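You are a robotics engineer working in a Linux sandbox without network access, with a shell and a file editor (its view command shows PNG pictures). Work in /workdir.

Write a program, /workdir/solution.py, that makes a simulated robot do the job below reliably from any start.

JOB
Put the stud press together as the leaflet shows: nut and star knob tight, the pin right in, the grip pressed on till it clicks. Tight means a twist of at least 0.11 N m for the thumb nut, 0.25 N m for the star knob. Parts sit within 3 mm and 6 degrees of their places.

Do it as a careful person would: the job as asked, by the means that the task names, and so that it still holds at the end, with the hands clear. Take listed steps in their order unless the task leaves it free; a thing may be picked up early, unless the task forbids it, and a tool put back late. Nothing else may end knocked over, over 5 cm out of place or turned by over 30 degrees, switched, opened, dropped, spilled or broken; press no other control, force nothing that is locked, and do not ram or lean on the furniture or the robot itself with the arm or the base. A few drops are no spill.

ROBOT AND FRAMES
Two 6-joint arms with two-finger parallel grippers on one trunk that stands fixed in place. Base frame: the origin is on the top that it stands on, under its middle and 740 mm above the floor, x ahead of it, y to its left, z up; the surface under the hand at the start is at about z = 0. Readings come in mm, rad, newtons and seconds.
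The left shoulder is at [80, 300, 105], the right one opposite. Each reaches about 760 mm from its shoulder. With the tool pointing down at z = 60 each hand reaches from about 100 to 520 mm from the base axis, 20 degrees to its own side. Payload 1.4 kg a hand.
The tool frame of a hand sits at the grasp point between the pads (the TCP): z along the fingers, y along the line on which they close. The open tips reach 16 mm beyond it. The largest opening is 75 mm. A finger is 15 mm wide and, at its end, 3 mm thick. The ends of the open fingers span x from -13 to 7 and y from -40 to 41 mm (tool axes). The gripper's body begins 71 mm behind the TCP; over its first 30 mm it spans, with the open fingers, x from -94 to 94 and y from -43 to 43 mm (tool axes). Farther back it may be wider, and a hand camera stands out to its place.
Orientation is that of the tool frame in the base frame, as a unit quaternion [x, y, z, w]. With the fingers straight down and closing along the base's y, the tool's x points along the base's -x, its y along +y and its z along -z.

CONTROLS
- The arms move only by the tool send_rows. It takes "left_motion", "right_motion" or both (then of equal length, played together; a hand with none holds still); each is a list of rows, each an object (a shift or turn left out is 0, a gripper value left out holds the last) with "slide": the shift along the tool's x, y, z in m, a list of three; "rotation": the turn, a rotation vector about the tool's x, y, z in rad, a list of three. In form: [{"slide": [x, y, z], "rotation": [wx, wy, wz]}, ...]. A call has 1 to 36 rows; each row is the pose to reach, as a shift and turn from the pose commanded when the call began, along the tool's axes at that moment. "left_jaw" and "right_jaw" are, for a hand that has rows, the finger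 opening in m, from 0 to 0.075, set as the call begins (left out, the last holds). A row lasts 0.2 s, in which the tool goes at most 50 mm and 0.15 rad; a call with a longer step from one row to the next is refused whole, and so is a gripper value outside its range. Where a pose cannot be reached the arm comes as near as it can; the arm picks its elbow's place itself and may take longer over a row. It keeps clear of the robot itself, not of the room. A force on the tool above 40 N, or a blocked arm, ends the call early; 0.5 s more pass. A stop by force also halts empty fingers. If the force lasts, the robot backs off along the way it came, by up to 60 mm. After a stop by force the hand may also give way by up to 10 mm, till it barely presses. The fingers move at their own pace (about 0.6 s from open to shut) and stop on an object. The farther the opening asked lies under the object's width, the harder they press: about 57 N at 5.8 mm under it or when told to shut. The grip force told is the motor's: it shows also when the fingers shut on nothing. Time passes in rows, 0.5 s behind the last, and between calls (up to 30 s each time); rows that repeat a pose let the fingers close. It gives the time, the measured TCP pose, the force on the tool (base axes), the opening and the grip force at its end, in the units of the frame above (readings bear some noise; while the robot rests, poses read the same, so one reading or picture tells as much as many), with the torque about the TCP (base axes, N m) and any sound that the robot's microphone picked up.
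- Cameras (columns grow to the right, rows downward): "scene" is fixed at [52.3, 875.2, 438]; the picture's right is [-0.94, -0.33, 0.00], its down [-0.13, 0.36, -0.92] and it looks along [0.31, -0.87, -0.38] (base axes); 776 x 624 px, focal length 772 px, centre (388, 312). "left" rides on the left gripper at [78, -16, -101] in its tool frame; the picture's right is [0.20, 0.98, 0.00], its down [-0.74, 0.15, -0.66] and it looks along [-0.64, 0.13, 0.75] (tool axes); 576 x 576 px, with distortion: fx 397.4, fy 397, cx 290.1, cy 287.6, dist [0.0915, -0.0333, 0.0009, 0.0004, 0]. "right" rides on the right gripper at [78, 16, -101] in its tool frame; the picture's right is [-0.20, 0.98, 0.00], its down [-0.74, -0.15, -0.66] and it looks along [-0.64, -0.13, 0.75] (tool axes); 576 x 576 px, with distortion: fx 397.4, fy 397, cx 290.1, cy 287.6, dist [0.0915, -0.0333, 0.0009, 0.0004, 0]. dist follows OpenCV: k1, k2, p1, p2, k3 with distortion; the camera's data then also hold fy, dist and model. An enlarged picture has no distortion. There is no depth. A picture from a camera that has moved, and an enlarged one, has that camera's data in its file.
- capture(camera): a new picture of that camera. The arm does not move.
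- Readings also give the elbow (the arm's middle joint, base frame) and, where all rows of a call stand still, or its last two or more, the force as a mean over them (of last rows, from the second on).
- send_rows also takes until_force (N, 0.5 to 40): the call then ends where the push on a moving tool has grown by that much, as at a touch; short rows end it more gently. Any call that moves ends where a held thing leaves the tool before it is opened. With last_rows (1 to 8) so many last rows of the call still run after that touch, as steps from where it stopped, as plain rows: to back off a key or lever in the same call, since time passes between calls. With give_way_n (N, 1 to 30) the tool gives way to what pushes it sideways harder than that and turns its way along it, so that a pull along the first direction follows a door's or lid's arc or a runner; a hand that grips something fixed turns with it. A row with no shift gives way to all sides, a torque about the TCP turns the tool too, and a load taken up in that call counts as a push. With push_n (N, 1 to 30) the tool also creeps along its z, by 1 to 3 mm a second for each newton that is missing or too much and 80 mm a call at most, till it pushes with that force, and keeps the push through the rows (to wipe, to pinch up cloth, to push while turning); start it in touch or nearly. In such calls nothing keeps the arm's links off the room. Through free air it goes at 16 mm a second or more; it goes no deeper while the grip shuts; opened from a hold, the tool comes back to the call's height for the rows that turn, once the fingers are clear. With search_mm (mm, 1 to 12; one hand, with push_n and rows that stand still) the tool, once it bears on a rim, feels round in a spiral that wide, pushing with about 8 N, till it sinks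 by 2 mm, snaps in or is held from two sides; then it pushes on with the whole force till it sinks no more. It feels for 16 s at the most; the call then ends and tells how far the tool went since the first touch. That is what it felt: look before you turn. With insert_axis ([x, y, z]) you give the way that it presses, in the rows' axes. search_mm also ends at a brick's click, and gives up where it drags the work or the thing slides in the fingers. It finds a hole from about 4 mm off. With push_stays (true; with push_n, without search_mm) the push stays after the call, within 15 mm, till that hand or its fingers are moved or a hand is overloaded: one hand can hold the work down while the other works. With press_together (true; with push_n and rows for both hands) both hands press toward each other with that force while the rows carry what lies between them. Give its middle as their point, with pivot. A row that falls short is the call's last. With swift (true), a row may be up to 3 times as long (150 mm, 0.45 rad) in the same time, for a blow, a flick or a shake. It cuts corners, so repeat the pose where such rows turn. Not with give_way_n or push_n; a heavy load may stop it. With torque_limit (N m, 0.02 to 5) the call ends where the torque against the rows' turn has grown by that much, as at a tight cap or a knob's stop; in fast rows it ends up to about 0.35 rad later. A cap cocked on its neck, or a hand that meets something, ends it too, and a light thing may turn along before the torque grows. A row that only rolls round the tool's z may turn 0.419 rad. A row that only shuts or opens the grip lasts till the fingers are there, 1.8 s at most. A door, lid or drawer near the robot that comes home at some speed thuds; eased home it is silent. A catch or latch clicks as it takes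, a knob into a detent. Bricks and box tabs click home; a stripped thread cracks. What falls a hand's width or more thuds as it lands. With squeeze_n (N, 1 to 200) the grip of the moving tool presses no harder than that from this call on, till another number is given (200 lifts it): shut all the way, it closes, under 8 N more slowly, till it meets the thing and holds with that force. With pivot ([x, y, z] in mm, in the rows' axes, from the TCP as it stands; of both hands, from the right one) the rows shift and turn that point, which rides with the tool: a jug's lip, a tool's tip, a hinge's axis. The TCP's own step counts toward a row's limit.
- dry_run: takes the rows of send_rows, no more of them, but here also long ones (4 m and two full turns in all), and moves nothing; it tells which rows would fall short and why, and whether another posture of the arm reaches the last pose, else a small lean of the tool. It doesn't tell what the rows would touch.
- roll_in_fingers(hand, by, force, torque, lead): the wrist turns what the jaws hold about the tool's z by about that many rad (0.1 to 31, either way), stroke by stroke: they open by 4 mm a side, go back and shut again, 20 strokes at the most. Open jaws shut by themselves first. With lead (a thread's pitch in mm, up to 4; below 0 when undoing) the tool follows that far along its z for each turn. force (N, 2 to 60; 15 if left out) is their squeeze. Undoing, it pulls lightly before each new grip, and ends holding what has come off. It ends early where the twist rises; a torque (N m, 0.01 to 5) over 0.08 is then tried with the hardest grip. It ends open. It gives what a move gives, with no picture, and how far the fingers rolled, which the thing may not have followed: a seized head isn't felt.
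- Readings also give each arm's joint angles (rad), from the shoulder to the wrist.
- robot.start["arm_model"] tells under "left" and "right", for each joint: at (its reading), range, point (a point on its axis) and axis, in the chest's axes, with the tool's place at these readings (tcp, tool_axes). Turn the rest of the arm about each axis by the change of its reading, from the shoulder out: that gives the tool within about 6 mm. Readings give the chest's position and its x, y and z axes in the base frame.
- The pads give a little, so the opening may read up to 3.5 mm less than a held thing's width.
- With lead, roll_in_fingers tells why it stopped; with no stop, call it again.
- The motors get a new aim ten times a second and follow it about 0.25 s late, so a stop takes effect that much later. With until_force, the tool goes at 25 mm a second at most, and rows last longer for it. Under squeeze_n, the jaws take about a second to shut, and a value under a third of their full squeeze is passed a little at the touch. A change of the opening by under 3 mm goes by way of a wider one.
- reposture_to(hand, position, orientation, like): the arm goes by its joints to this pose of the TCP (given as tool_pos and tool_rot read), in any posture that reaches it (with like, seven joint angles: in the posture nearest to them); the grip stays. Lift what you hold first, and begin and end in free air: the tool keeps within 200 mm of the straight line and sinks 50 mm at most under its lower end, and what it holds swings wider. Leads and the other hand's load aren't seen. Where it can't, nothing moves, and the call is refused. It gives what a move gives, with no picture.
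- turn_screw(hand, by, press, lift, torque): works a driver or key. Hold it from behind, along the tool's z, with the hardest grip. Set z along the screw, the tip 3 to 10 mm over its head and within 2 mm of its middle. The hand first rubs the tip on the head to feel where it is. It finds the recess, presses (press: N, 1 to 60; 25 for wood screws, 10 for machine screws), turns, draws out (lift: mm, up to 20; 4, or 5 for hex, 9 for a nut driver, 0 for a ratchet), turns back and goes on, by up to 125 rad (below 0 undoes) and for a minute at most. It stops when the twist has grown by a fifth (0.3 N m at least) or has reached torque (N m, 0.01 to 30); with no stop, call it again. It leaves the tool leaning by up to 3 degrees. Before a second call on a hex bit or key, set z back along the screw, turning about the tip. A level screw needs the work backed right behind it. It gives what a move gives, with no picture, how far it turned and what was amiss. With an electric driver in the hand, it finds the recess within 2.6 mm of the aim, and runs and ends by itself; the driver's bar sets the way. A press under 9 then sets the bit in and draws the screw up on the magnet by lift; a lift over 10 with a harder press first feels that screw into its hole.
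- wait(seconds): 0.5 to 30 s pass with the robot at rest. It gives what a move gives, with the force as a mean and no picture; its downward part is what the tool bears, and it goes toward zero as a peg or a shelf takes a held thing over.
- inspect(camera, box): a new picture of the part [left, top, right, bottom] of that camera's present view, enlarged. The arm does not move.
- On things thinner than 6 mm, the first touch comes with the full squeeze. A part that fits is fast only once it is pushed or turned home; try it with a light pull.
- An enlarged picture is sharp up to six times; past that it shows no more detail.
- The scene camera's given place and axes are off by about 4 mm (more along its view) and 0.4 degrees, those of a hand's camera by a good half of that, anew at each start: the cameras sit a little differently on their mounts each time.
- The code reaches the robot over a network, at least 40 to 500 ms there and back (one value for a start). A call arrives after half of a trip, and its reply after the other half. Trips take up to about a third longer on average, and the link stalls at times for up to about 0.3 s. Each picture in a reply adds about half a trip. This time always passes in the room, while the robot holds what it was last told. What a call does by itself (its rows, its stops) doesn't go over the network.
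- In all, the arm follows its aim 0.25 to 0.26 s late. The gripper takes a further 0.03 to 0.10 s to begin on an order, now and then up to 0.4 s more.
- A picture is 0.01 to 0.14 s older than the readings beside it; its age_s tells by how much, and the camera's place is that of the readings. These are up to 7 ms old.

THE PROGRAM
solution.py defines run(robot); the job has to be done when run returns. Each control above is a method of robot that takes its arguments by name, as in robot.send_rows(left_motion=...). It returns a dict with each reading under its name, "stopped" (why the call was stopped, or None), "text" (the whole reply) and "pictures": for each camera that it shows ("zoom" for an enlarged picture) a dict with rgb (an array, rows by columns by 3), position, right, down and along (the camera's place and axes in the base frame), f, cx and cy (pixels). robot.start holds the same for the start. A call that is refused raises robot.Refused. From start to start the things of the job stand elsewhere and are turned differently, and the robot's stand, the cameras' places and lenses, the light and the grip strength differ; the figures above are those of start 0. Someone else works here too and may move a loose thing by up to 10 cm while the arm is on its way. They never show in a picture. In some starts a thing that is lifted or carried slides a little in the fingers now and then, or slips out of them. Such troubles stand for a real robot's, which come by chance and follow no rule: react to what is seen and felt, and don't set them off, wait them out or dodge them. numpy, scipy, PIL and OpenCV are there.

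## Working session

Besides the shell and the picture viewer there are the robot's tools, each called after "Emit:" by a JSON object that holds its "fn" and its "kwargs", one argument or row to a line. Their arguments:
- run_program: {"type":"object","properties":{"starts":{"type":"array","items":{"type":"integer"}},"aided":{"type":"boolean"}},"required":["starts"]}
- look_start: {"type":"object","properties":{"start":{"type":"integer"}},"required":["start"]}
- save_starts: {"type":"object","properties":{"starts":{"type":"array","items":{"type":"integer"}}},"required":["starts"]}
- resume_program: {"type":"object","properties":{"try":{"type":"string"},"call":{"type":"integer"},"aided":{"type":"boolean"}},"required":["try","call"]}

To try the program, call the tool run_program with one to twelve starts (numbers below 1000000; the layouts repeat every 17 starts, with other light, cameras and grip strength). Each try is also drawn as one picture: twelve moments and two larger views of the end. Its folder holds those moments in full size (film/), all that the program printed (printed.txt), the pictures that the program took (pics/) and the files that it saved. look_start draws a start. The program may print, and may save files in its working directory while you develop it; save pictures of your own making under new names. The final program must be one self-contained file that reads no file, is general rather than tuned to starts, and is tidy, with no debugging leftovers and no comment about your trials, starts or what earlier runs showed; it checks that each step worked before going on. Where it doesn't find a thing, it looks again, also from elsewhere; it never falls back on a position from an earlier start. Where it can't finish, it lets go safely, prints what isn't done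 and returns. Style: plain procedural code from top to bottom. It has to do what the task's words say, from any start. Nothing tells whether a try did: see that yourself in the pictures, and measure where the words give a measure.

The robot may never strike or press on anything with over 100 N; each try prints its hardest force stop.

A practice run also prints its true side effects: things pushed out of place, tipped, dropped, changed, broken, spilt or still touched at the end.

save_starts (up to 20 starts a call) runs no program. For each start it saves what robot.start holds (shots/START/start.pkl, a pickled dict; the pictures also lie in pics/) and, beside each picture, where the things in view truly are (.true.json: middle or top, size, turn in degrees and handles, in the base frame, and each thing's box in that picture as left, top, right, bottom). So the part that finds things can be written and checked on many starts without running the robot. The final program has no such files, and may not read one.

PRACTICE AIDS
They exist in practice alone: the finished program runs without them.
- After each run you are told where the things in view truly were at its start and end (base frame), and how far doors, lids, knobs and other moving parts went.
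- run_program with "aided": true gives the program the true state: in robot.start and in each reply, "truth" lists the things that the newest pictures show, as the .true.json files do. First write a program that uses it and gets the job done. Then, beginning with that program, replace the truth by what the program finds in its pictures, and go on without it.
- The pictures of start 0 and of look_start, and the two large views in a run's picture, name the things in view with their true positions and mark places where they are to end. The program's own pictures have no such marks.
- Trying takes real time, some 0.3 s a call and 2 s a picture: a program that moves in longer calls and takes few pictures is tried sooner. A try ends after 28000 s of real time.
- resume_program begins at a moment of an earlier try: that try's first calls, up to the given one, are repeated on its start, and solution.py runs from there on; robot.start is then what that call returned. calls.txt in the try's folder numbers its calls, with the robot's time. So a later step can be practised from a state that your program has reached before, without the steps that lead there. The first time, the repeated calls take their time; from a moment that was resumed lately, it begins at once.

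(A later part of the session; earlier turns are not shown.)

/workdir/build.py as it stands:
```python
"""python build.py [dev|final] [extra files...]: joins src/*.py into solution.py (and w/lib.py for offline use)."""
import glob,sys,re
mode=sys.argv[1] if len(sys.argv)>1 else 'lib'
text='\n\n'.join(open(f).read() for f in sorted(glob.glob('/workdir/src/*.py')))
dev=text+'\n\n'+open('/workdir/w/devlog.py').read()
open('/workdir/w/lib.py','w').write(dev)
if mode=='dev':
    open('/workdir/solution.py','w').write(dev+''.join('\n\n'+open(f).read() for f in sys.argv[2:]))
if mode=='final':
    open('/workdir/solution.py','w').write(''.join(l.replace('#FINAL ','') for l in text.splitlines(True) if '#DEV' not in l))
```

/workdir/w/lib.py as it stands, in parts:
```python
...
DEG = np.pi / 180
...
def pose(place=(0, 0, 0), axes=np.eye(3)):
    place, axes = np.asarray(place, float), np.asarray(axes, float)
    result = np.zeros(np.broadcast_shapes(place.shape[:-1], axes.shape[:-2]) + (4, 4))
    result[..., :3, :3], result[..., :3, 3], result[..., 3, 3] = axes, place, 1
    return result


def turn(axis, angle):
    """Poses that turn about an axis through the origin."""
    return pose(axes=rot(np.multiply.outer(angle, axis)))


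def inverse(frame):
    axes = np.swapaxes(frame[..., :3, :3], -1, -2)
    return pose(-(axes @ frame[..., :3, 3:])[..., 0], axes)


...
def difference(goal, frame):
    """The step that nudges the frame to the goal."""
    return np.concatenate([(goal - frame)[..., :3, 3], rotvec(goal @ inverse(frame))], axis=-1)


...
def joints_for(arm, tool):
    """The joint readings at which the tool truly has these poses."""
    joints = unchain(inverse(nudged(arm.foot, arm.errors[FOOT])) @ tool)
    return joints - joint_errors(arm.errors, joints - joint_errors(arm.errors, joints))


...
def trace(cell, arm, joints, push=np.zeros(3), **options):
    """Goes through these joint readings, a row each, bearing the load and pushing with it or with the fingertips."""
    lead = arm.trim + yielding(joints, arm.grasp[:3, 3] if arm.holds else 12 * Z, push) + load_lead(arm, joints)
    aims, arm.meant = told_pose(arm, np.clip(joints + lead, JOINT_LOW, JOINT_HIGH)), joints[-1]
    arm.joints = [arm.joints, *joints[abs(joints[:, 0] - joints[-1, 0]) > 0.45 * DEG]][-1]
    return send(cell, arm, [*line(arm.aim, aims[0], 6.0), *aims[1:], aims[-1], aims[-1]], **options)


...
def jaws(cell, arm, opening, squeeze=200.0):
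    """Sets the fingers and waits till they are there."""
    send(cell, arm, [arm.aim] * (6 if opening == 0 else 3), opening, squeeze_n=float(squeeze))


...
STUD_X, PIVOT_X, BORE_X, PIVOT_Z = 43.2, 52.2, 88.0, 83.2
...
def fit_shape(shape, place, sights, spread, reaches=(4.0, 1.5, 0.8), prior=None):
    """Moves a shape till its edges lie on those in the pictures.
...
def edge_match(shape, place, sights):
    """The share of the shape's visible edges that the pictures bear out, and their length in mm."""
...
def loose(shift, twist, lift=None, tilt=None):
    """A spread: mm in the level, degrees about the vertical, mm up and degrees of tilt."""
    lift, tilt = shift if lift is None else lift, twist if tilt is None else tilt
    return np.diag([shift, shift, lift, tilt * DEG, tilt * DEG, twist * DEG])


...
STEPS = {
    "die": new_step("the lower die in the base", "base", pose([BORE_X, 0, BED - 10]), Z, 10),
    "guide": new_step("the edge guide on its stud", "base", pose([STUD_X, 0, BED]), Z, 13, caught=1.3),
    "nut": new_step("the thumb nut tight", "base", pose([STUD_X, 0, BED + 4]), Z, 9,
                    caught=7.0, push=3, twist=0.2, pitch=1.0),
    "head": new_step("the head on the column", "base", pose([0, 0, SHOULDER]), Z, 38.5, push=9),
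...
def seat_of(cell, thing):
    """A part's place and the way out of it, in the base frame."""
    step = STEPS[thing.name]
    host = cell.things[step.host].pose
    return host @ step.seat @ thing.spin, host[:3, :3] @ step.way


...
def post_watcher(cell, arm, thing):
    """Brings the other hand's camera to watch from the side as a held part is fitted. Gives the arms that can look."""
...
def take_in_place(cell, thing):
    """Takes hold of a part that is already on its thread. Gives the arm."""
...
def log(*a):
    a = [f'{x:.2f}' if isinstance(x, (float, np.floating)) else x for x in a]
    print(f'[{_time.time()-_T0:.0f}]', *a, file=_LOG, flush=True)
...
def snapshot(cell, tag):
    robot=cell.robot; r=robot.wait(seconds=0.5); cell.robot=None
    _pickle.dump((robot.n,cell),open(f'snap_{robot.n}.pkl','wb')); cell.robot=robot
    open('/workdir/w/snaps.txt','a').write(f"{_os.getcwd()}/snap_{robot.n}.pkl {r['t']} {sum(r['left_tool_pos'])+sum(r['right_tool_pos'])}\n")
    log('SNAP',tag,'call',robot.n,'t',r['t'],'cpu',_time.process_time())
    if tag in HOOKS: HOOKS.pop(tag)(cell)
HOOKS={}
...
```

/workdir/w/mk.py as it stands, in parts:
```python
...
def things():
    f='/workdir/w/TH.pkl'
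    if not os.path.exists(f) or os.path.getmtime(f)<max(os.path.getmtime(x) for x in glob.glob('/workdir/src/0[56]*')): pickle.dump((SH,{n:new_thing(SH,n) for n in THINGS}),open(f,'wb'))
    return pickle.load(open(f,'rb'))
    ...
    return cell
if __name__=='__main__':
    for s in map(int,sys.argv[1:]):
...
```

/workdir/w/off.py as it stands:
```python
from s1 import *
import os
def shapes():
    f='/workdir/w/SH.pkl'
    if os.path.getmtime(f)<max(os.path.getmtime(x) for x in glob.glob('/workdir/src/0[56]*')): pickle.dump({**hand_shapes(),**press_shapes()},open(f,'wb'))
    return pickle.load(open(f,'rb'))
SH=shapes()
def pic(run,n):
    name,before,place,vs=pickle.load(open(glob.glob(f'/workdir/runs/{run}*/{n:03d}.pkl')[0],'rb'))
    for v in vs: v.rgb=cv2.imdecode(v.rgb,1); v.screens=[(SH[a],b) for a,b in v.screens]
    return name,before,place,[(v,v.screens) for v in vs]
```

View /workdir/runs/022_start65/film.png

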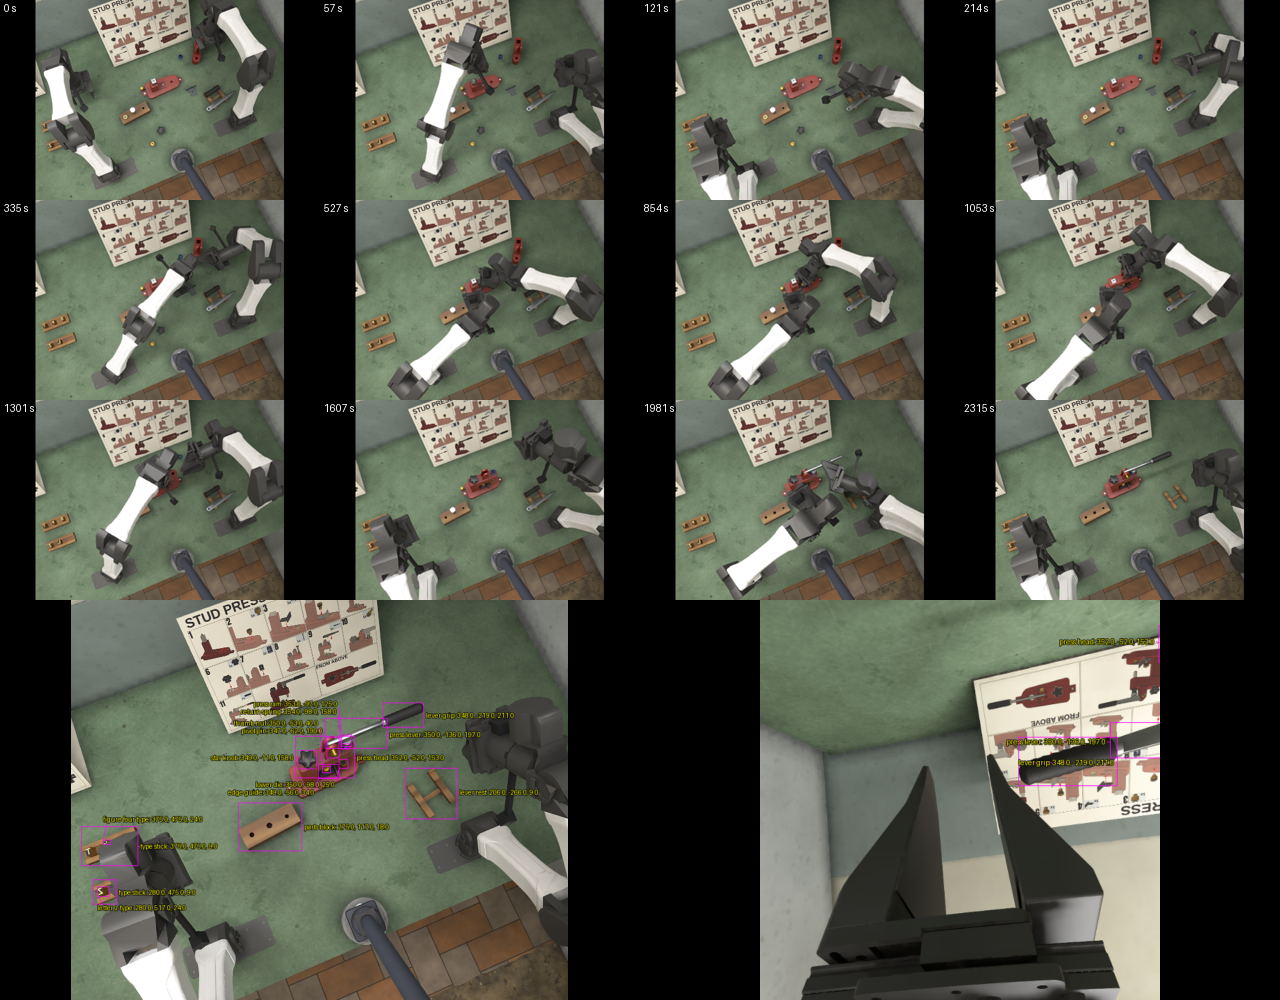

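```bash
cd /workdir && ls runs/022_start65 | grep -v "pkl\|jpg"; for d in runs/019* runs/020* runs/022*; do echo $d $(grep "seated head" $d/log.txt | tail -1 | sed 's/.*\] \[/[/') $(grep "again head" $d/log.txt | tail -1| sed 's/.*head//'); done | tr -s ' '
```

```text
calls.txt
film
film.png
log.txt
pics
printed.txt
rec.txt
replies.txt
solution.py
runs/019_start38
runs/019_start39 [ 0.09 0.4 0.45 1.26 -0.4 0.47] 0.67 [-0.06 0.43 -0.17 -0.15 -0.2 -0.13]
runs/019_start42
runs/019_start44 [-0.11 0.28 0.04 0.93 -0.01 0.12] 0.72 [-0.29 0.59 0.68 0.01 0.19 0.13]
runs/019_start45 [ 0.82 -0.05 -1.48 0.65 -0.11 -0.51] 0.60 [ 0.19 0.65 0.26 -0.27 -0. -0.45]
runs/019_start47 [-0.72 0.77 1.57 1.16 -0.02 0.45] 0.68 [-0.5 -0.05 1.57 0.19 -0.04 -0.2 ]
runs/019_start48 [-0.46 0.18 1.7 1.29 -0.21 0.16] 0.61 [ 0.26 0.3 1.21 -0.01 0.1 -0.29]
runs/019_start52 [-0.38 0.25 1.38 1.15 -0.07 -0.14] 0.72 [-0.28 0.3 0.4 -0.03 0.09 -0.2 ]
runs/020_start51 [-0.24 0.84 0.67 1.36 -0.11 0.31] 0.74 [-0.05 0.73 1.02 -0.01 0.04 -0.22]
runs/020_start53 [ 0.05 0.34 1.36 1.13 -0.22 0.06] 0.69 [-0.36 0.96 1.31 -0.22 -0.01 -0.15]
runs/020_start54
runs/020_start55 [-0.15 0.29 -1.09 0.93 0.08 -0.02] 0.69 [-0.15 0.81 1.28 0.06 0.01 -0.1 ]
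runs/020_start57
runs/020_start58 [-0.06 0.61 1.11 1.13 0.22 0.4 ] 0.60 [ 0.41 -0.09 -0.01 0.02 0.15 0.26]
runs/020_start59 [ 3.11 -1.47 -0.79 0.61 -0.03 -0.19] 0.61 [ 0.36 0.3 0.98 0.06 0.01 -0.22]
runs/020_start60 [ 0.73 0.07 -1.33 0.65 -0.02 -0.26] 0.66 [ 0.45 1.06 0.74 -0.02 0.07 -0.26]
runs/022_start61 [ 2.62 -2.35 -1.21 0.02 -0.11 0.11] 0.71 [ 1.29 0.93 -0.37 0.08 0.19 0.02]
runs/022_start62 [ 2.93 -2.95 -2.35 -0.35 -0.25 0.2 ] 0.75 [-0.27 1.26 0.36 0.04 0.07 -0.09]
runs/022_start63 [ 1.62 -0.47 -1.4 0.7 0.01 0.21] 0.70 [-0.14 0.68 0.65 -0. -0.04 -0.17]
runs/022_start64 [-0.75 0.46 2.07 1.16 0.2 0.58] 0.69 [-0.44 -0.03 0.1 0.35 -0.02 -0.06]
runs/022_start65 [ 3.24 -2. -1.95 0.69 -0.14 -0.45] 0.78 [-0.1 0.22 1.17 0.12 0.1 -0.25]
runs/022_start66 [ 0.61 -0.01 -1.34 0.92 -0.14 -0.09] 0.69 [-0.22 0.4 1.17 -0.28 0. -0.39]
runs/022_start67 [-0.59 0.62 1.14 1.4 -0.18 0.4 ] 0.71 [-0.42 0.9 0.86 -0.16 -0.1 -0.07]
runs/022_start68 [-0.44 0.85 0.72 1.24 -0.15 0.21] 0.72 [-0.42 0.8 0.83 -0.22 -0.21 -0.24]
```

```bash
cd /workdir && X='settle\|anchor\|grasp' W=130 w/L 022_start65 'hover head' 'before knob'; X='settle\|anchor\|grasp' W=130 w/L 022_start64 'pin in' 'xxx'
```

```text
[779] hover head right match 0.75 575.63 [-0.23 -0.18 0.02 -0. 0.01 0.21]
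[785] shut 24.80 of 24.60 53.60 [-0.23 -0.11 0.73 0.17 -0.27 -0.11]
[794] plan head -0.20 None right 0
[795] SNAP held head call 420 t 1003.90 cpu 89.12
[818] SNAP hover head call 428 t 1022.40 cpu 91.58
[823] line [-1.01 -1.28 3.41 0.3 -0.61 -0.73]
[828] line [0.88 -0.54 0.33 -0.09 -0.01 0.03]
[832] line [-0.86 0.79 0. 0.11 -0.1 0.18]
[837] line [0.93 0.86 0.63 0.29 0.05 0.01]
[842] line [0.31 -0.73 -0.45 -0.11 -0.17 -0.07]
[844] feed 0 34.01 [-0.54 0.18 34.01 -0.17 -0.05 -0.04] [1.57 0.22 -2.93]
[846] feed 0 26.60 [-0.42 0.57 26.6 -0.02 -0.19 -0.1] [1.93 0.31 -3.3]
[847] feed 0 18.38 [-0.2 0.49 18.38 -0.09 -0.12 -0.07] [1.31 0.05 -3.79]
[849] feed 0 11.20 [-1.12 0.24 11.2 0.01 -0.22 -0.01] [2.98 0.36 -3.12]
[850] feed 0 5.65 [-0.17 0.77 5.64 0.02 -0.37 -0.1] [0.92 -0.06 -3.98]
[851] feed 0 -0.15 [-0.7 0.73 -0.15 -0.02 -0.19 0.01] [1.19 0.07 -3.38]
[857] seated head match 0.57 [-1.96 3.8 0.83] [3.24 -2. -1.95 0.69 -0.14 -0.45]
[858] SNAP before knob call 455 t 1060.90 cpu 95.77
[1894] SNAP pin in call 884 t 2364.70 cpu 227.26
[1907] pressed 0.88 [2.98 2.34 0.53] False
[1917] push [-2.43 0.91 0.12] [-4.39 0.88 0.44]
[1919] push [-2.12 1. 0.31] [-6.34 -0.58 0.3]
[1931] pressed 0.88 [-0.09 0.69 0.1] False
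[1933] SNAP before grip call 904 t 2423.90 cpu 234.31
[1947] again lever 0.67 [0.6 0.05 1.13 3.38 0.27 -1.24]
[1981] close grip 2 match 0.71 0.00 [0.14 -0.1 0.27 0.19 -0.73 -0.1] [213.4 -226.77 23.15]
[1982] plan grip 1.54 pick_up right 0
[1990] hover grip right match 0.82 230.11 [-1.11 0.74 -0. 0. 0. 0.06]
[1994] shut 20.60 of 21.40 58.00 [0.68 -0.39 0.12 -0.06 0.09 -0.16]
[1999] plan grip 0.68 None right 0
[2001] SNAP held grip call 932 t 2516.60 cpu 257.50
[2021] SNAP hover grip call 939 t 2535.60 cpu 259.16
[2026] lever 0.80 [-0.01 0.44 2.29 0.26 0.14 0.04]
[2027] line [2.16 -0.79 0.96 0.03 -0.06 0.29]
[2033] lever 0.80 [0.25 0.08 0.14 0.12 0.14 -0.13]
[2034] line [-0.75 0.44 0.77 0.09 0.18 0.05]
[2040] lever 0.79 [-0.03 0.01 0.08 0.02 0.16 -0.03]
[2041] line [-0.25 0.56 0.46 0.07 0.31 0.05]
[2045] feed 0 37.87 [-0.25 -37.51 5.24 0.2 0.25 0.35] [-0.26 -0.76 0.07]
[2047] feed 0 29.74 [-0.11 -29.46 4.11 -0.13 0.52 -0.11] [0.05 -1.75 0.64]
[2049] feed 0 20.95 [0.14 -20.75 3. -0.29 -0.05 0.06] [0.03 -1.21 0.35]
[2052] feed 0 13.23 [0.33 -13.05 2.26 -0.18 0.05 -0.05] [0.34 -1.23 0.21]
[2054] feed 0 5.10 [-0.27 -5. 1.12 -0.44 0.11 -0.09] [-0.36 -1.34 -0.03]
[2056] feed 0 -0.65 [0.8 0.65 0.06 -0.49 0.19 -0.35] [-0.24 -2.17 0.46]
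[2058] feed 0 -0.65 [0.8 0.65 0.06 -0.49 0.19 -0.35] [-0.13 -1.25 0.18]
[2068] feed 0 -0.89 [2.35 0.86 -0.03 -0.49 -0.06 -0.46] [0.48 -1.29 0.34]
[2078] feed 1.50 -2.53 [-0.77 2.62 0.41 -0.06 0.09 0.11] [-0.82 -1.6 -0.4]
[2088] SOUND 958 heard: snap
[2088] feed 3 -2.50 [-0.4 2.49 -0.29 -0.25 -0.27 0.42] [-0.95 -1.54 -0.62]
[2104] lever 0.77 [-1.57 0.71 0.65 -0.4 -0.61 0.39]
[2105] pressed 0.86 [-0.17 0.16 0.84] True
[2118] pressed 0.85 [1.32 0.4 0.17] True
[2129] push [-2.87 0.68 -0.12] [-6.61 -1.37 1.71]
[2130] push [-2.82 0.95 0.08] [-7.32 -1.58 -0.63]
[2143] pressed 0.87 [-0.16 0.37 1.16] True
```

```bash
cd /workdir && X='settle\|grasp' W=110 w/L 022_start65 'SNAP hover pin' 'xxx' | grep -v "line\|plan\|SNAP h"
```

```text
[1672] anchor left 0.77 379.62 [-0.21 -0.39 1.57]
[1673] anchor right 0.83 122.44 [-0.18 0.12 1.83]
[1678] anchor left 0.76 358.46 [0. -0.32 1.46]
[1679] anchor right 0.83 101.78 [-0.43 0.15 1.85]
[1686] anchor left 0.78 378.71 [-0.09 -0.33 1.43]
[1686] anchor right 0.84 110.30 [-0.45 0.15 1.79]
[1693] anchor left 0.76 353.13 [-0.33 -0.32 1.44]
[1693] anchor right 0.83 104.42 [-0.25 0.13 1.81]
[1699] anchor left 0.77 380.94 [0.01 -0.34 1.51]
[1699] anchor right 0.84 109.75 [-0.21 0.13 1.78]
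[1705] anchor left 0.76 359.53 [0.07 -0.33 1.54]
[1706] anchor right 0.83 106.87 [-0.19 0.12 1.81]
[1712] anchor left 0.77 375.00 [-0.18 -0.31 1.33]
[1713] anchor right 0.83 109.38 [-0.19 0.13 1.83]
[1717] feed 0 29.27 [-29.27 -2.69 -1.38 0.42 -0.02 -0.83] [-2.41 0.62 -0.01]
[1725] feed 0 28.20 [-28.18 -5.78 -0.73 0.3 0.2 -1.41] [-1.54 0.81 0.23]
[1734] feed 1.50 21.43 [-21.43 0.32 0.35 0.09 -0.22 0.46] [0.31 -2. -0.77]
[1736] feed 0 16.38 [-16.38 -0.41 -0.23 0.21 -0.12 -0.17] [-3.47 3.24 -0.54]
[1738] feed 0 9.17 [-9.17 -0.55 -0.09 0.04 0.15 -0.1] [-0.99 0.47 -0.5]
[1739] feed 0 6.78 [-6.78 0.47 -0.07 -0.06 0.16 0.03] [-4.27 3.89 0.53]
[1741] feed 0 6.85 [-6.85 0.45 -0.08 -0.06 0.17 0.] [-4.65 2.93 0.35]
[1749] feed 0 2.01 [-2.01 -0.63 0.56 0.34 -0.25 0.46] [-0.15 -0.42 -0.05]
[1757] SNAP pin in call 920 t 2078.30 cpu 224.94
[1770] anchor right 0.67 296.21 [2.13 -0.06 -0.41]
[1771] anchor right 0.61 445.91 [0.15 0.16 -0.14]
[1771] pressed 0.79 [3.33 1.7 0.93] False
[1781] push [0.6 1. -1.18] [-3.51 -1.5 -0.91]
[1782] push [1.12 0.71 -1.17] [-4.94 -0.04 -1.03]
[1789] anchor right 0.53 349.81 [2.62 -0.35 -0.63]
[1790] anchor right 0.49 278.84 [1.96 -0.37 -0.69]
[1790] pressed 0.91 [0.33 1.5 1.02] False
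[1791] SNAP before grip call 943 t 2137.70 cpu 231.56
[1803] anchor left 0.55 379.13 [-0.09 -0.4 0.1]
[1803] anchor left 0.68 324.44 [-0.35 0.2 -0.43]
[1804] anchor left 0.54 532.83 [1.55 -1.45 1.99]
[1804] again lever 0.69 [0.56 0.3 0.98 3.91 -1.07 -0.05]
[1817] close grip 2 match 0.64 0.00 [0.16 0.48 0.63 -1.07 4.26 0.2] [225.33 -218.38 23.43]
[1824] hover grip right match 0.79 228.17 [-0.88 0.21 0. -0. -0. 0.03]
[1829] shut 20.60 of 21.40 52.90 [0.98 0.43 2.13 0.15 -0.26 0.15]
[1858] lever 0.76 [3.23 -0.67 0.31 -0.04 0.17 -0.19]
[1859] anchor right 0.95 107.22 [-0.44 -0.95 0.26]
[1859] anchor left 0.70 265.87 [0. 0.01 -0.]
[1865] lever 0.73 [-0. -0. -0.02 0.07 0.08 -0.03]
[1865] anchor right 0.91 102.66 [-0.72 -1.51 0.42]
[1866] anchor left 0.69 266.04 [0. 0. 0.01]
[1870] feed 0 37.31 [-0.03 -36.93 5.37 0.04 -0.18 -0.01] [0.73 -1.25 0.34]
[1873] feed 0 26.91 [0.21 -26.65 3.78 0.28 0.17 -0.02] [0.44 -0.87 0.48]
[1875] feed 0 19.09 [-0.04 -18.93 2.44 0.1 -0.21 -0.18] [0.72 -1.03 0.19]
[1878] feed 0 10.50 [-0.25 -10.41 1.35 0.13 -0.2 -0.04] [0.17 -0.93 0.16]
[1881] feed 0 3.07 [-0.48 -2.99 0.83 0.3 -0.12 -0.19] [0.22 -1.1 0.33]
[1883] feed 0 -0.07 [0.55 0.13 0.47 0.2 -0.34 -0.8] [-0.26 -1.78 -0.42]
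[1885] feed 0 -0.06 [0.55 0.13 0.57 0.2 -0.34 -0.8] [-0.36 -1.76 0.35]
[1896] feed 0 -0.11 [1.24 0.13 0.18 0.13 -0.81 -0.87] [0.34 -1.29 -0.26]
[1907] feed 1.50 -1.09 [1.27 1.23 1.06 -0.03 -0.75 -0.58] [-0.75 -1.81 0.67]
[1919] SOUND 991 heard: snap
[1919] feed 3 -2.62 [-1.66 2.67 0.12 0.11 -0.62 -0.36] [-2.6 -4.53 -0.19]
[1933] lever 0.60 [-1.41 1.55 1.31 0.06 -0.89 -0.48]
[1934] anchor left 0.66 379.95 [-0.13 0.23 -0.17]
[1934] anchor left 0.63 382.72 [0.14 -0.22 0.15]
[1935] pressed 0.84 [0.41 2.54 0.18] True
[1944] anchor right 0.62 344.10 [2.65 -0.41 -0.4]
[1944] anchor right 0.47 531.62 [1.87 0.02 0.07]
[1945] pressed 0.74 [0.73 0.89 1.87] True
```

```bash
cd /workdir && for r in 65 62 63; do echo == $r; X='settle\|grasp\|anchor\|line' W=130 w/L 022_start$r 'SNAP hover knob' 'before spring' | (head -8; echo ...; tail -9); grep -c " turn " runs/022_start$r/log.txt; done
```

```text
== 65
[895] SNAP hover knob call 479 t 1113.50 cpu 101.47
[915] feed 0 6.28 [0.2 0.29 6.28 0.08 0.04 -0.06] [1.84 -2.22 1.33]
[915] strokes -120.00 8.00
[919] turn 0 5.84 twist 0.03 [-1.41 0.92 1.08] 35.30 53.00 [-0.03 1.05 -0.02 1.85 -1.06 0.7]
[926] turn 1 5.39 twist 0.04 [-2.03 1.03 1.2] 36.40 25.50 [0. 1.47 -0.12 1.8 -1.11 0.81]
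[931] turn 2 4.95 twist -0.05 [-1.7 1.03 -0.04] 35.30 24.40 [0.08 0.24 -0.28 0.17 -0.06 1.01]
[937] turn 3 4.50 twist 0.02 [-1.66 1.27 -0.13] 36.80 25.80 [-0.15 0.07 0.21 -0.06 -0.5 0.55]
[943] turn 4 4.06 twist 0.05 [-2.33 1.1 0.23] 36.00 25.00 [-0.03 0.37 -0.35 0.92 -0.32 0.58]
...
70
== 62
[907] SNAP hover knob call 438 t 1143.80 cpu 99.86
[919] feed 0 7.16 [-0.13 0.07 7.16 -0.19 -0.29 -0.39] [1.26 -1.45 1.09]
[919] strokes -112.00 8.00
[921] STOP left stopped in row 5 (left hand): the torque grew by the amount asked; the commanded pose is now the measured one [-1.
[921] turn 0 6.74 twist -0.05 [-1.2 2.5 -1.5] 35.20 57.00 [0. 0. 0. 0. 0. 0.]
[932] turn 1 6.33 twist 0.01 [-1.86 1.14 1.31] 36.30 26.40 [-0.21 0.39 1.45 0.25 -1.41 0.87]
[939] turn 2 5.91 twist 0.09 [-1.86 0.26 1.77] 36.70 28.20 [-0.17 0.6 0.79 0.61 -0.96 1.12]
[945] turn 3 5.49 twist 0.01 [-1.48 1.28 1.88] 36.10 27.30 [-0.12 0.41 1.44 -0.23 -1.06 0.65]
...
63
== 63
[906] SNAP hover knob call 492 t 1162.60 cpu 103.73
[922] feed 0 5.88 [0.23 -0.35 5.88 -0.16 0.11 0.03] [2.05 -2.11 1.03]
[922] strokes -92.00 20.00
[923] STOP left stopped in row 4 (left hand): the torque grew by the amount asked; the commanded pose is now the measured one [0.7
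[923] turn 0 5.49 twist 0.01 [0.7 -0.3 1.1] 35.00 54.40 [0. 0. -0. 0. 0. -0.]
[932] turn 1 5.10 twist 0.09 [-0.95 2.65 0.08] 36.50 26.60 [-0.56 0.89 -1.35 1.12 0.53 0.91]
[938] turn 2 4.71 twist 0.05 [0.82 1.08 0.05] 36.50 26.90 [-0.29 -0.19 0.07 0.15 1.55 0.14]
[944] turn 3 4.32 twist 0.03 [-0.57 3.07 0.12] 35.70 22.50 [-0.51 0.21 -0.18 0.02 0.76 0.62]
...
70
```

```bash
cd /workdir && for r in 65 62 63 61; do echo == $r; X='settle\|grasp\|anchor\|line' W=130 w/L 022_start$r 'SNAP hover knob' 'before spring' | tail -10 | head -8; done
```

```text
== 65
[1058] turn 16 -1.45 twist 0.04 [-1.84 1.33 -0.24] 36.80 25.30 [-0.04 0.4 -0.48 0.62 -0.27 0.89]
[1065] STOP left stopped in row 5 (left hand): the torque grew by the amount asked; the commanded pose is now the measured one [-1
[1065] turn 17 -1.89 twist -0.15 [-1.3 3.9 -3.] 35.30 23.00 [0. 0. 0. 0. 0. 0.]
[1072] seated knob match 0.57 [-1.36 0.52 2.18] [-0.48 0.21 -1.36 1.82 2.31 143.43]
[1076] STOP left stopped in row 4 (left hand): the torque grew by the amount asked; the commanded pose is now the measured one [-0
[1076] turn 18 -1.80 twist -0.13 [-0.3 1. 0.] 35.70 25.00 [-0. 0. 0. 0. -0. -0.]
[1082] seated knob match 0.55 [-1.6 0.43 2.31] [-0.39 0.19 -1.6 1.62 2.67 142.47]
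[1087] seated knob match 0.57 [-1.4 0.69 2.35] [-0.69 -0.08 -1.4 2.22 2.22 142.8]
== 62
[1078] seated knob match 0.66 [-1.19 1.15 0.67] [0.99 0.59 -1.19 0.45 0.49 64.22]
[1084] turn 18 -1.61 twist 0.04 [-1.58 0.89 0.14] 37.00 28.30 [-0.25 0.2 -0.24 0.6 -0.56 1.45]
[1090] STOP left stopped in row 6 (left hand): the torque grew by the amount asked; the commanded pose is now the measured one [-0
[1090] turn 19 -2.02 twist 0.00 [-0.6 2. 0.2] 36.50 26.40 [0. 0. 0. 0. 0. 0.]
[1098] STOP left stopped in row 5 (left hand): the torque grew by the amount asked; the commanded pose is now the measured one [-1
[1098] turn 20 -2.44 twist -0.01 [-1.9 3.1 -0.4] 35.60 26.10 [0. 0. -0. 0. 0. 0.]
[1107] seated knob match 0.65 [-1.61 1.03 0.36] [0.91 0.49 -1.61 0.17 0.31 74.87]
[1112] seated knob match 0.62 [-1.37 0.57 0.99] [0.53 0.2 -1.37 0.4 0.98 74.51]
== 63
[1071] seated knob match 0.62 [-0.51 0.66 1.23] [-0.42 -0.5 -0.51 0.37 1.25 97.78]
[1076] turn 19 -0.90 twist 0.06 [-0.8 2.99 0.15] 35.70 26.40 [-0.46 0.08 -0.09 0.52 0.96 0.57]
[1083] STOP left stopped in row 14 (left hand): the torque grew by the amount asked; the commanded pose is now the measured one [0
[1083] turn 20 -1.29 twist -0.03 [0. -1.4 2.2] 35.70 26.00 [0. 0. 0. 0. -0. 0.]
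[1088] STOP left stopped in row 4 (left hand): the torque grew by the amount asked; the commanded pose is now the measured one [-0
[1088] turn 21 -1.68 twist -0.04 [-0.4 0.7 -0.7] 35.70 25.10 [0. 0. 0. 0. -0. 0.]
[1096] seated knob match 0.57 [-1.47 0.34 1.22] [-0.24 -0.24 -1.47 0.77 1.04 118.43]
[1100] seated knob match 0.59 [-1.13 0.37 1.61] [-0.19 -0.31 -1.13 1.62 0.55 121.13]
== 61
[1093] seated knob match 0.65 [0.05 0.93 0.54] [-0.83 -0.41 0.05 0.36 0.51 116.64]
[1098] turn 17 -0.38 twist 0.09 [-1.83 1.17 -0.1] 35.60 23.30 [0.18 0.27 -0.4 0.3 0.16 1.07]
[1107] STOP left stopped in row 14 (left hand): the torque grew by the amount asked; the commanded pose is now the measured one [0
[1107] turn 18 -0.81 twist -0.03 [0. 0.5 0.2] 36.80 23.20 [0. -0. 0. 0. -0. 0.]
[1112] STOP left stopped in row 4 (left hand): the torque grew by the amount asked; the commanded pose is now the measured one [-0
[1112] turn 19 -1.24 twist -0.04 [-0.9 0.1 0.5] 35.80 20.60 [-0. 0. 0. 0. -0. 0.]
[1119] seated knob match 0.66 [-0.67 1. 0.77] [-0.99 -0.15 -0.67 0.55 0.71 111.91]
[1123] seated knob match 0.66 [-0.5 1. 0.8] [-0.83 -0.56 -0.5 0.07 1. 112.23]
```

```bash
cd /workdir/w && cat > h1.py <<'E'
from off import *
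def yaw(run,n):
    name,before,place,sights=pic(run,n)
    head=[p for s,p in sights[0][1] if s is SH['head']][0]; base=[p for s,p in sights[0][1] if s is SH['base']][0]
    res=[]
    for v,sc in sights:
        S=[(v,[(s,p) for s,p in sc if s is not SH['head']]+[(SH[name],place)])]
        c=pose([PIVOT_X,0,0])
        best=max(((edge_match(SH['head'],p,S),p) for a in(-2,0,2) for p in [fit_shape(SH['head'],head@c@turn(Z,a*DEG)@inverse(c),S,loose(3,4,2,0.15),(2,1,0.6),head)]),key=lambda r:r[0][0])
        res.append('%5.1f(%.2f)'%(difference(best[1],base)[5]/DEG,best[0][0]))
    return ' '.join(res)
if __name__=='__main__':
  for d in sorted(glob.glob('/workdir/runs/0[12][0-9]_*')):
    fs=sorted(glob.glob(d+'/*seated_pin.jpg'))
    if not fs: continue
    run=d.split('/')[-1]
    try: print(run,yaw(run,int(fs[-1].split('/')[-1][:3])),flush=True)
    except Exception as e: pass
E
python3 h1.py
```

```text
014_start0   0.2(0.87)   0.5(0.83)
015_start0  -0.0(0.78)   0.1(0.80)
016_start15   0.9(0.84)   0.7(0.74)
016_start26   1.6(0.85)   1.5(0.92)
017_start19   0.4(0.83)   0.0(0.74)
017_start20  -0.1(0.85)  -0.3(0.82)
017_start24   0.2(0.88)   0.1(0.82)
017_start29  -0.2(0.82)  -0.2(0.89)
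017_start33   1.9(0.84)   2.0(0.85)
017_start40  -0.7(0.77)  -0.6(0.88)
019_start39   1.0(0.85)   1.2(0.77)
019_start44   0.2(0.88)  -0.0(0.78)
019_start45   0.3(0.79)   0.1(0.83)
019_start47  -0.2(0.87)   0.0(0.85)
019_start48   1.1(0.89)   1.1(0.81)
019_start52   0.1(0.82)  -0.2(0.78)
020_start51   0.1(0.89)  -0.3(0.84)
020_start53   0.1(0.76)   0.0(0.74)
020_start55   0.5(0.86)   0.5(0.85)
020_start58   2.2(0.80)   2.2(0.80)
020_start59  -0.1(0.82)  -0.1(0.79)
020_start60   0.8(0.77)   0.7(0.73)
022_start61  -0.0(0.76)  -0.0(0.79)
022_start62   0.6(0.88)   0.3(0.75)
022_start63  -0.0(0.85)  -0.2(0.87)
022_start64  -0.1(0.85)  -0.1(0.85)
022_start65   2.3(0.84)   2.2(0.78)
022_start66  -0.3(0.79)  -0.3(0.81)
022_start67  -0.3(0.81)  -0.3(0.78)
022_start68  -0.3(0.86)  -0.3(0.77)
```

```bash
cd /workdir && for r in 016_start26 017_start33 020_start58 022_start65 019_start39 019_start48 016_start15 020_start60 022_start62 020_start59 022_start61 022_start63 022_start64 022_start66 022_start67 022_start68 019_start47 019_start52; do echo "$r knob: $(w/L $r 'SNAP hover knob' 'before spring' | grep 'STOP\| turn ' | tail -4 | awk '/STOP/{printf "row%s ",$7} / turn /{printf "t%s(%s,sq%s) ",$3,$6,$11}')" ; echo "      pin Fx: $(w/L $r 'SNAP hover pin' 'before grip' | grep 'feed\|push' | sed 's/.*\[//' | awk '{printf "%d ",$1}' | cut -c1-90) | $(w/L $r 'before grip' 'xxx' | grep 'push' | sed 's/.*\[//' | awk '{printf "%d ",$1}')"; done
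```

```text
016_start26 knob: row5 t18(-0.18,sq24.40) row4 t19(-0.17,sq26.50) 
      pin Fx: 0 -1 0 0 -4 -5  | 0 0 1 2 1 2 0 2 0 2 0 1 
017_start33 knob: row7 t19(-0.00,sq22.20) row4 t20(-0.02,sq27.70) 
      pin Fx: -3 -11 -8 -9 -12 -13 -17 -19 0 0 0 0 -1 -1  | 
020_start58 knob: row6 t18(-0.13,sq23.40) row4 t19(-0.14,sq26.30) 
      pin Fx: -2 0 0 0 -1 -4 -5  | 
022_start65 knob: row5 t17(-0.15,sq23.00) row4 t18(-0.13,sq25.00) 
      pin Fx: -2 -1 0 -3 0 -4 -4 0 -3 -4  | 
019_start39 knob: row16 t18(-0.28,sq28.70) row4 t19(-0.21,sq21.50) 
      pin Fx: 0 0 0 -1 -2 -4  | 
019_start48 knob: row12 t18(-0.00,sq24.90) row4 t19(-0.29,sq25.10) 
      pin Fx: 0 -1 -1 0 -4 -4  | 
016_start15 knob: row15 t20(0.01,sq27.90) row4 t21(-0.18,sq25.00) 
      pin Fx: 0 -1 0 -1 -4 -5  | 0 0 
020_start60 knob: row13 t17(-0.09,sq24.40) row4 t18(-0.20,sq24.60) 
      pin Fx: 0 0 0 0 -4 -4  | 
022_start62 knob: row6 t19(0.00,sq26.40) row5 t20(-0.01,sq26.10) 
      pin Fx: 0 0 0 0 -3 -4  | 
020_start59 knob: row7 t18(-0.09,sq24.90) row4 t19(-0.11,sq22.70) 
      pin Fx: 0 0 0 0 -6 -9  | -8 -11 
022_start61 knob: row14 t18(-0.03,sq23.20) row4 t19(-0.04,sq20.60) 
      pin Fx: 0 0 0 0 -5 -8  | -12 -13 
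022_start63 knob: row14 t20(-0.03,sq26.00) row4 t21(-0.04,sq25.10) 
      pin Fx: 0 0 0 0 -2 -6  | 
022_start64 knob: row6 t18(-0.05,sq23.30) row4 t19(0.01,sq26.50) 
      pin Fx: 0 0 -1 -1 -1 -1 0 -4 -6  | -6 -7 
022_start66 knob: row8 t20(-0.05,sq27.20) row3 t21(-0.15,sq22.50) 
      pin Fx: 0 0 0 0 -1 -3  | 
022_start67 knob: row17 t18(-0.12,sq22.30) row4 t19(-0.15,sq27.70) 
      pin Fx: 0 0 0 0 -3 -5  | 
022_start68 knob: row17 t18(-0.09,sq22.20) row4 t19(-0.06,sq26.20) 
      pin Fx: 0 0 0 0 -2 -3  | 
019_start47 knob: row7 t19(0.02,sq22.50) row3 t20(-0.22,sq25.00) 
      pin Fx: 0 -2 -7 -3 -3 -3 -6 -8 -15 -8 -1 -4 -8 -4 -5 -7 -4 -4 -1 -2 -3 -5  | 
019_start52 knob: row4 t22(-0.19,sq20.60) row3 t23(-0.19,sq23.50) 
      pin Fx: 0 -3 -2 -2 -1 -2 -5  | -4 -7 
```

```bash
cd /workdir && cat > w/exp_tight.py <<'E'
PLAN=['base',*STEPS]
def exp(cell):
    knob=cell.things['knob']
    arm=take_in_place(cell,knob); lookers=post_watcher(cell,arm,knob)
    jaws(cell,arm,0,200)
    seat,way=seat_of(cell,knob); grasp=inverse(arm.tool)@seat; arm.holds=None
    t0=arm.tool.copy()
    snapshot(cell,'exp')
    for a in np.r_[0,np.arange(1,26,1.5),np.arange(24,-30,-3)]:
        j=joints_for(arm,seat@turn(Z,np.array([-a]*3)*DEG)@inverse(grasp))
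        trace(cell,arm,j)
        tw=(arm.torque+np.cross((arm.tool-seat)[:3,3],arm.force)/1000)@way
        log('EXP cmd',float(a),'hand',-difference(arm.tool,t0)[3:]@way/DEG,'twist',tw,arm.force,arm.gap)
        if tw>0.8: break
    raise SystemExit
HOOKS['before grip']=exp
E
python3 build.py dev w/exp_tight.py
```

```text
(no output)
```

Emit:
{"fn": "resume_program", "kwargs": {
  "try": "022_start65",
  "call": 943
}}

```text
start 65: the program ran to its end; ended at 2180 s after 18 calls; force stops 0; side effects: press star is still touched; picture: runs/023_start65/film.png
truly, at the start (base frame, mm): lower die middle [270.0, 163.0, 37.0], turned -84.0 degrees; edge guide middle [273.0, -175.0, 10.0], turned 2.0 degrees; press head middle [449.0, -277.0, 48.0], turned 149.0 degrees; return spring middle [455.0, -191.0, 13.0], turned -113.0 degrees; press ram middle [275.0, 118.0, 58.0], turned -84.0 degrees; press lever middle [180.0, -281.0, 16.0], turned 11.0 degrees; pivot pin middle [369.0, 46.0, 22.0], turned 149.0 degrees; thumb nut middle [116.0, 95.0, 12.0], turned -30.0 degrees; star knob middle [155.0, 38.0, 13.0], turned 149.0 degrees; lever grip middle [235.0, -260.0, 23.0], turned 11.0 degrees; letter s type middle [375.0, 433.0, 24.0], turned -90.0 degrees; type stick middle [375.0, 475.0, 9.0], turned -90.0 degrees; lever rest middle [206.0, -266.0, 9.0], turned -79.0 degrees; parts block middle [275.0, 118.0, 18.0], turned -84.0 degrees; type stick middle [280.0, 475.0, 9.0], turned -90.0 degrees; letter t type middle [375.0, 517.0, 24.0], turned -90.0 degrees
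truly, at the end (base frame, mm): lower die middle [350.0, -98.0, 25.0], turned 38.0 degrees; edge guide middle [349.0, -56.0, 34.0], turned -91.0 degrees; press head middle [351.0, -52.0, 153.0], turned -89.0 degrees; return spring middle [353.0, -98.0, 158.0], turned -15.0 degrees; press ram middle [352.0, -98.0, 125.0], turned -58.0 degrees; press lever middle [352.0, -136.0, 197.0], turned -91.0 degrees; pivot pin middle [347.0, -62.0, 190.0], turned 91.0 degrees; star knob middle [349.0, -11.0, 158.0], turned -127.0 degrees; lever grip middle [235.0, -260.0, 23.0], turned 11.0 degrees; parts block middle [275.0, 117.0, 18.0], turned -84.0 degrees; press leaflet middle [629.0, -80.0, 133.0], turned -90.0 degrees; lever rest middle [206.0, -266.0, 9.0], turned -79.0 degrees
```

```bash
cd /workdir; cat runs/023_start65/log.txt | tr -s ' ' | cut -c1-150
```

```text
[1730] RESUMED ['/workdir/runs/022_start65/snap_943.pkl', '2137.7', '1213.4'] 2137.70
[1736] SNAP before grip call 944 t 2142.50 cpu 5.24
[1742] settle [-0.63 -1.84 0.55] [ 0.44 -0.12 -0.21]
[1743] settle [ 0.13 -0.3 1.16] [ 0.14 0.01 -0.03]
[1744] settle [ 1.59 1.74 -3.79] [0. 0.14 0.12]
[1745] settle [0.29 0.43 2.28] [-0.32 0.01 0.04]
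[1746] settle [-0.46 0.28 0.54] [-0.2 -0.01 0.06]
[1764] SNAP exp call 955 t 2170.60 cpu 9.13
[1767] EXP cmd 0.00 hand -0.01 twist 0.01 [-0.89 0.94 0.07] 35.30
[1769] EXP cmd 1.00 hand 0.14 twist 0.29 [-0.13 -2.64 2.4 ] 35.30
[1771] EXP cmd 2.50 hand 0.36 twist 0.61 [-0.55 -3.77 3.05] 35.30
[1774] EXP cmd 4.00 hand 1.13 twist 0.57 [-1.12 -2.98 2.06] 35.30
[1776] EXP cmd 5.50 hand 1.99 twist 0.78 [-1.56 -2.62 1.23] 35.30
[1779] EXP cmd 7.00 hand 2.94 twist 0.90 [-1.35 -3.65 2.32] 35.30
```

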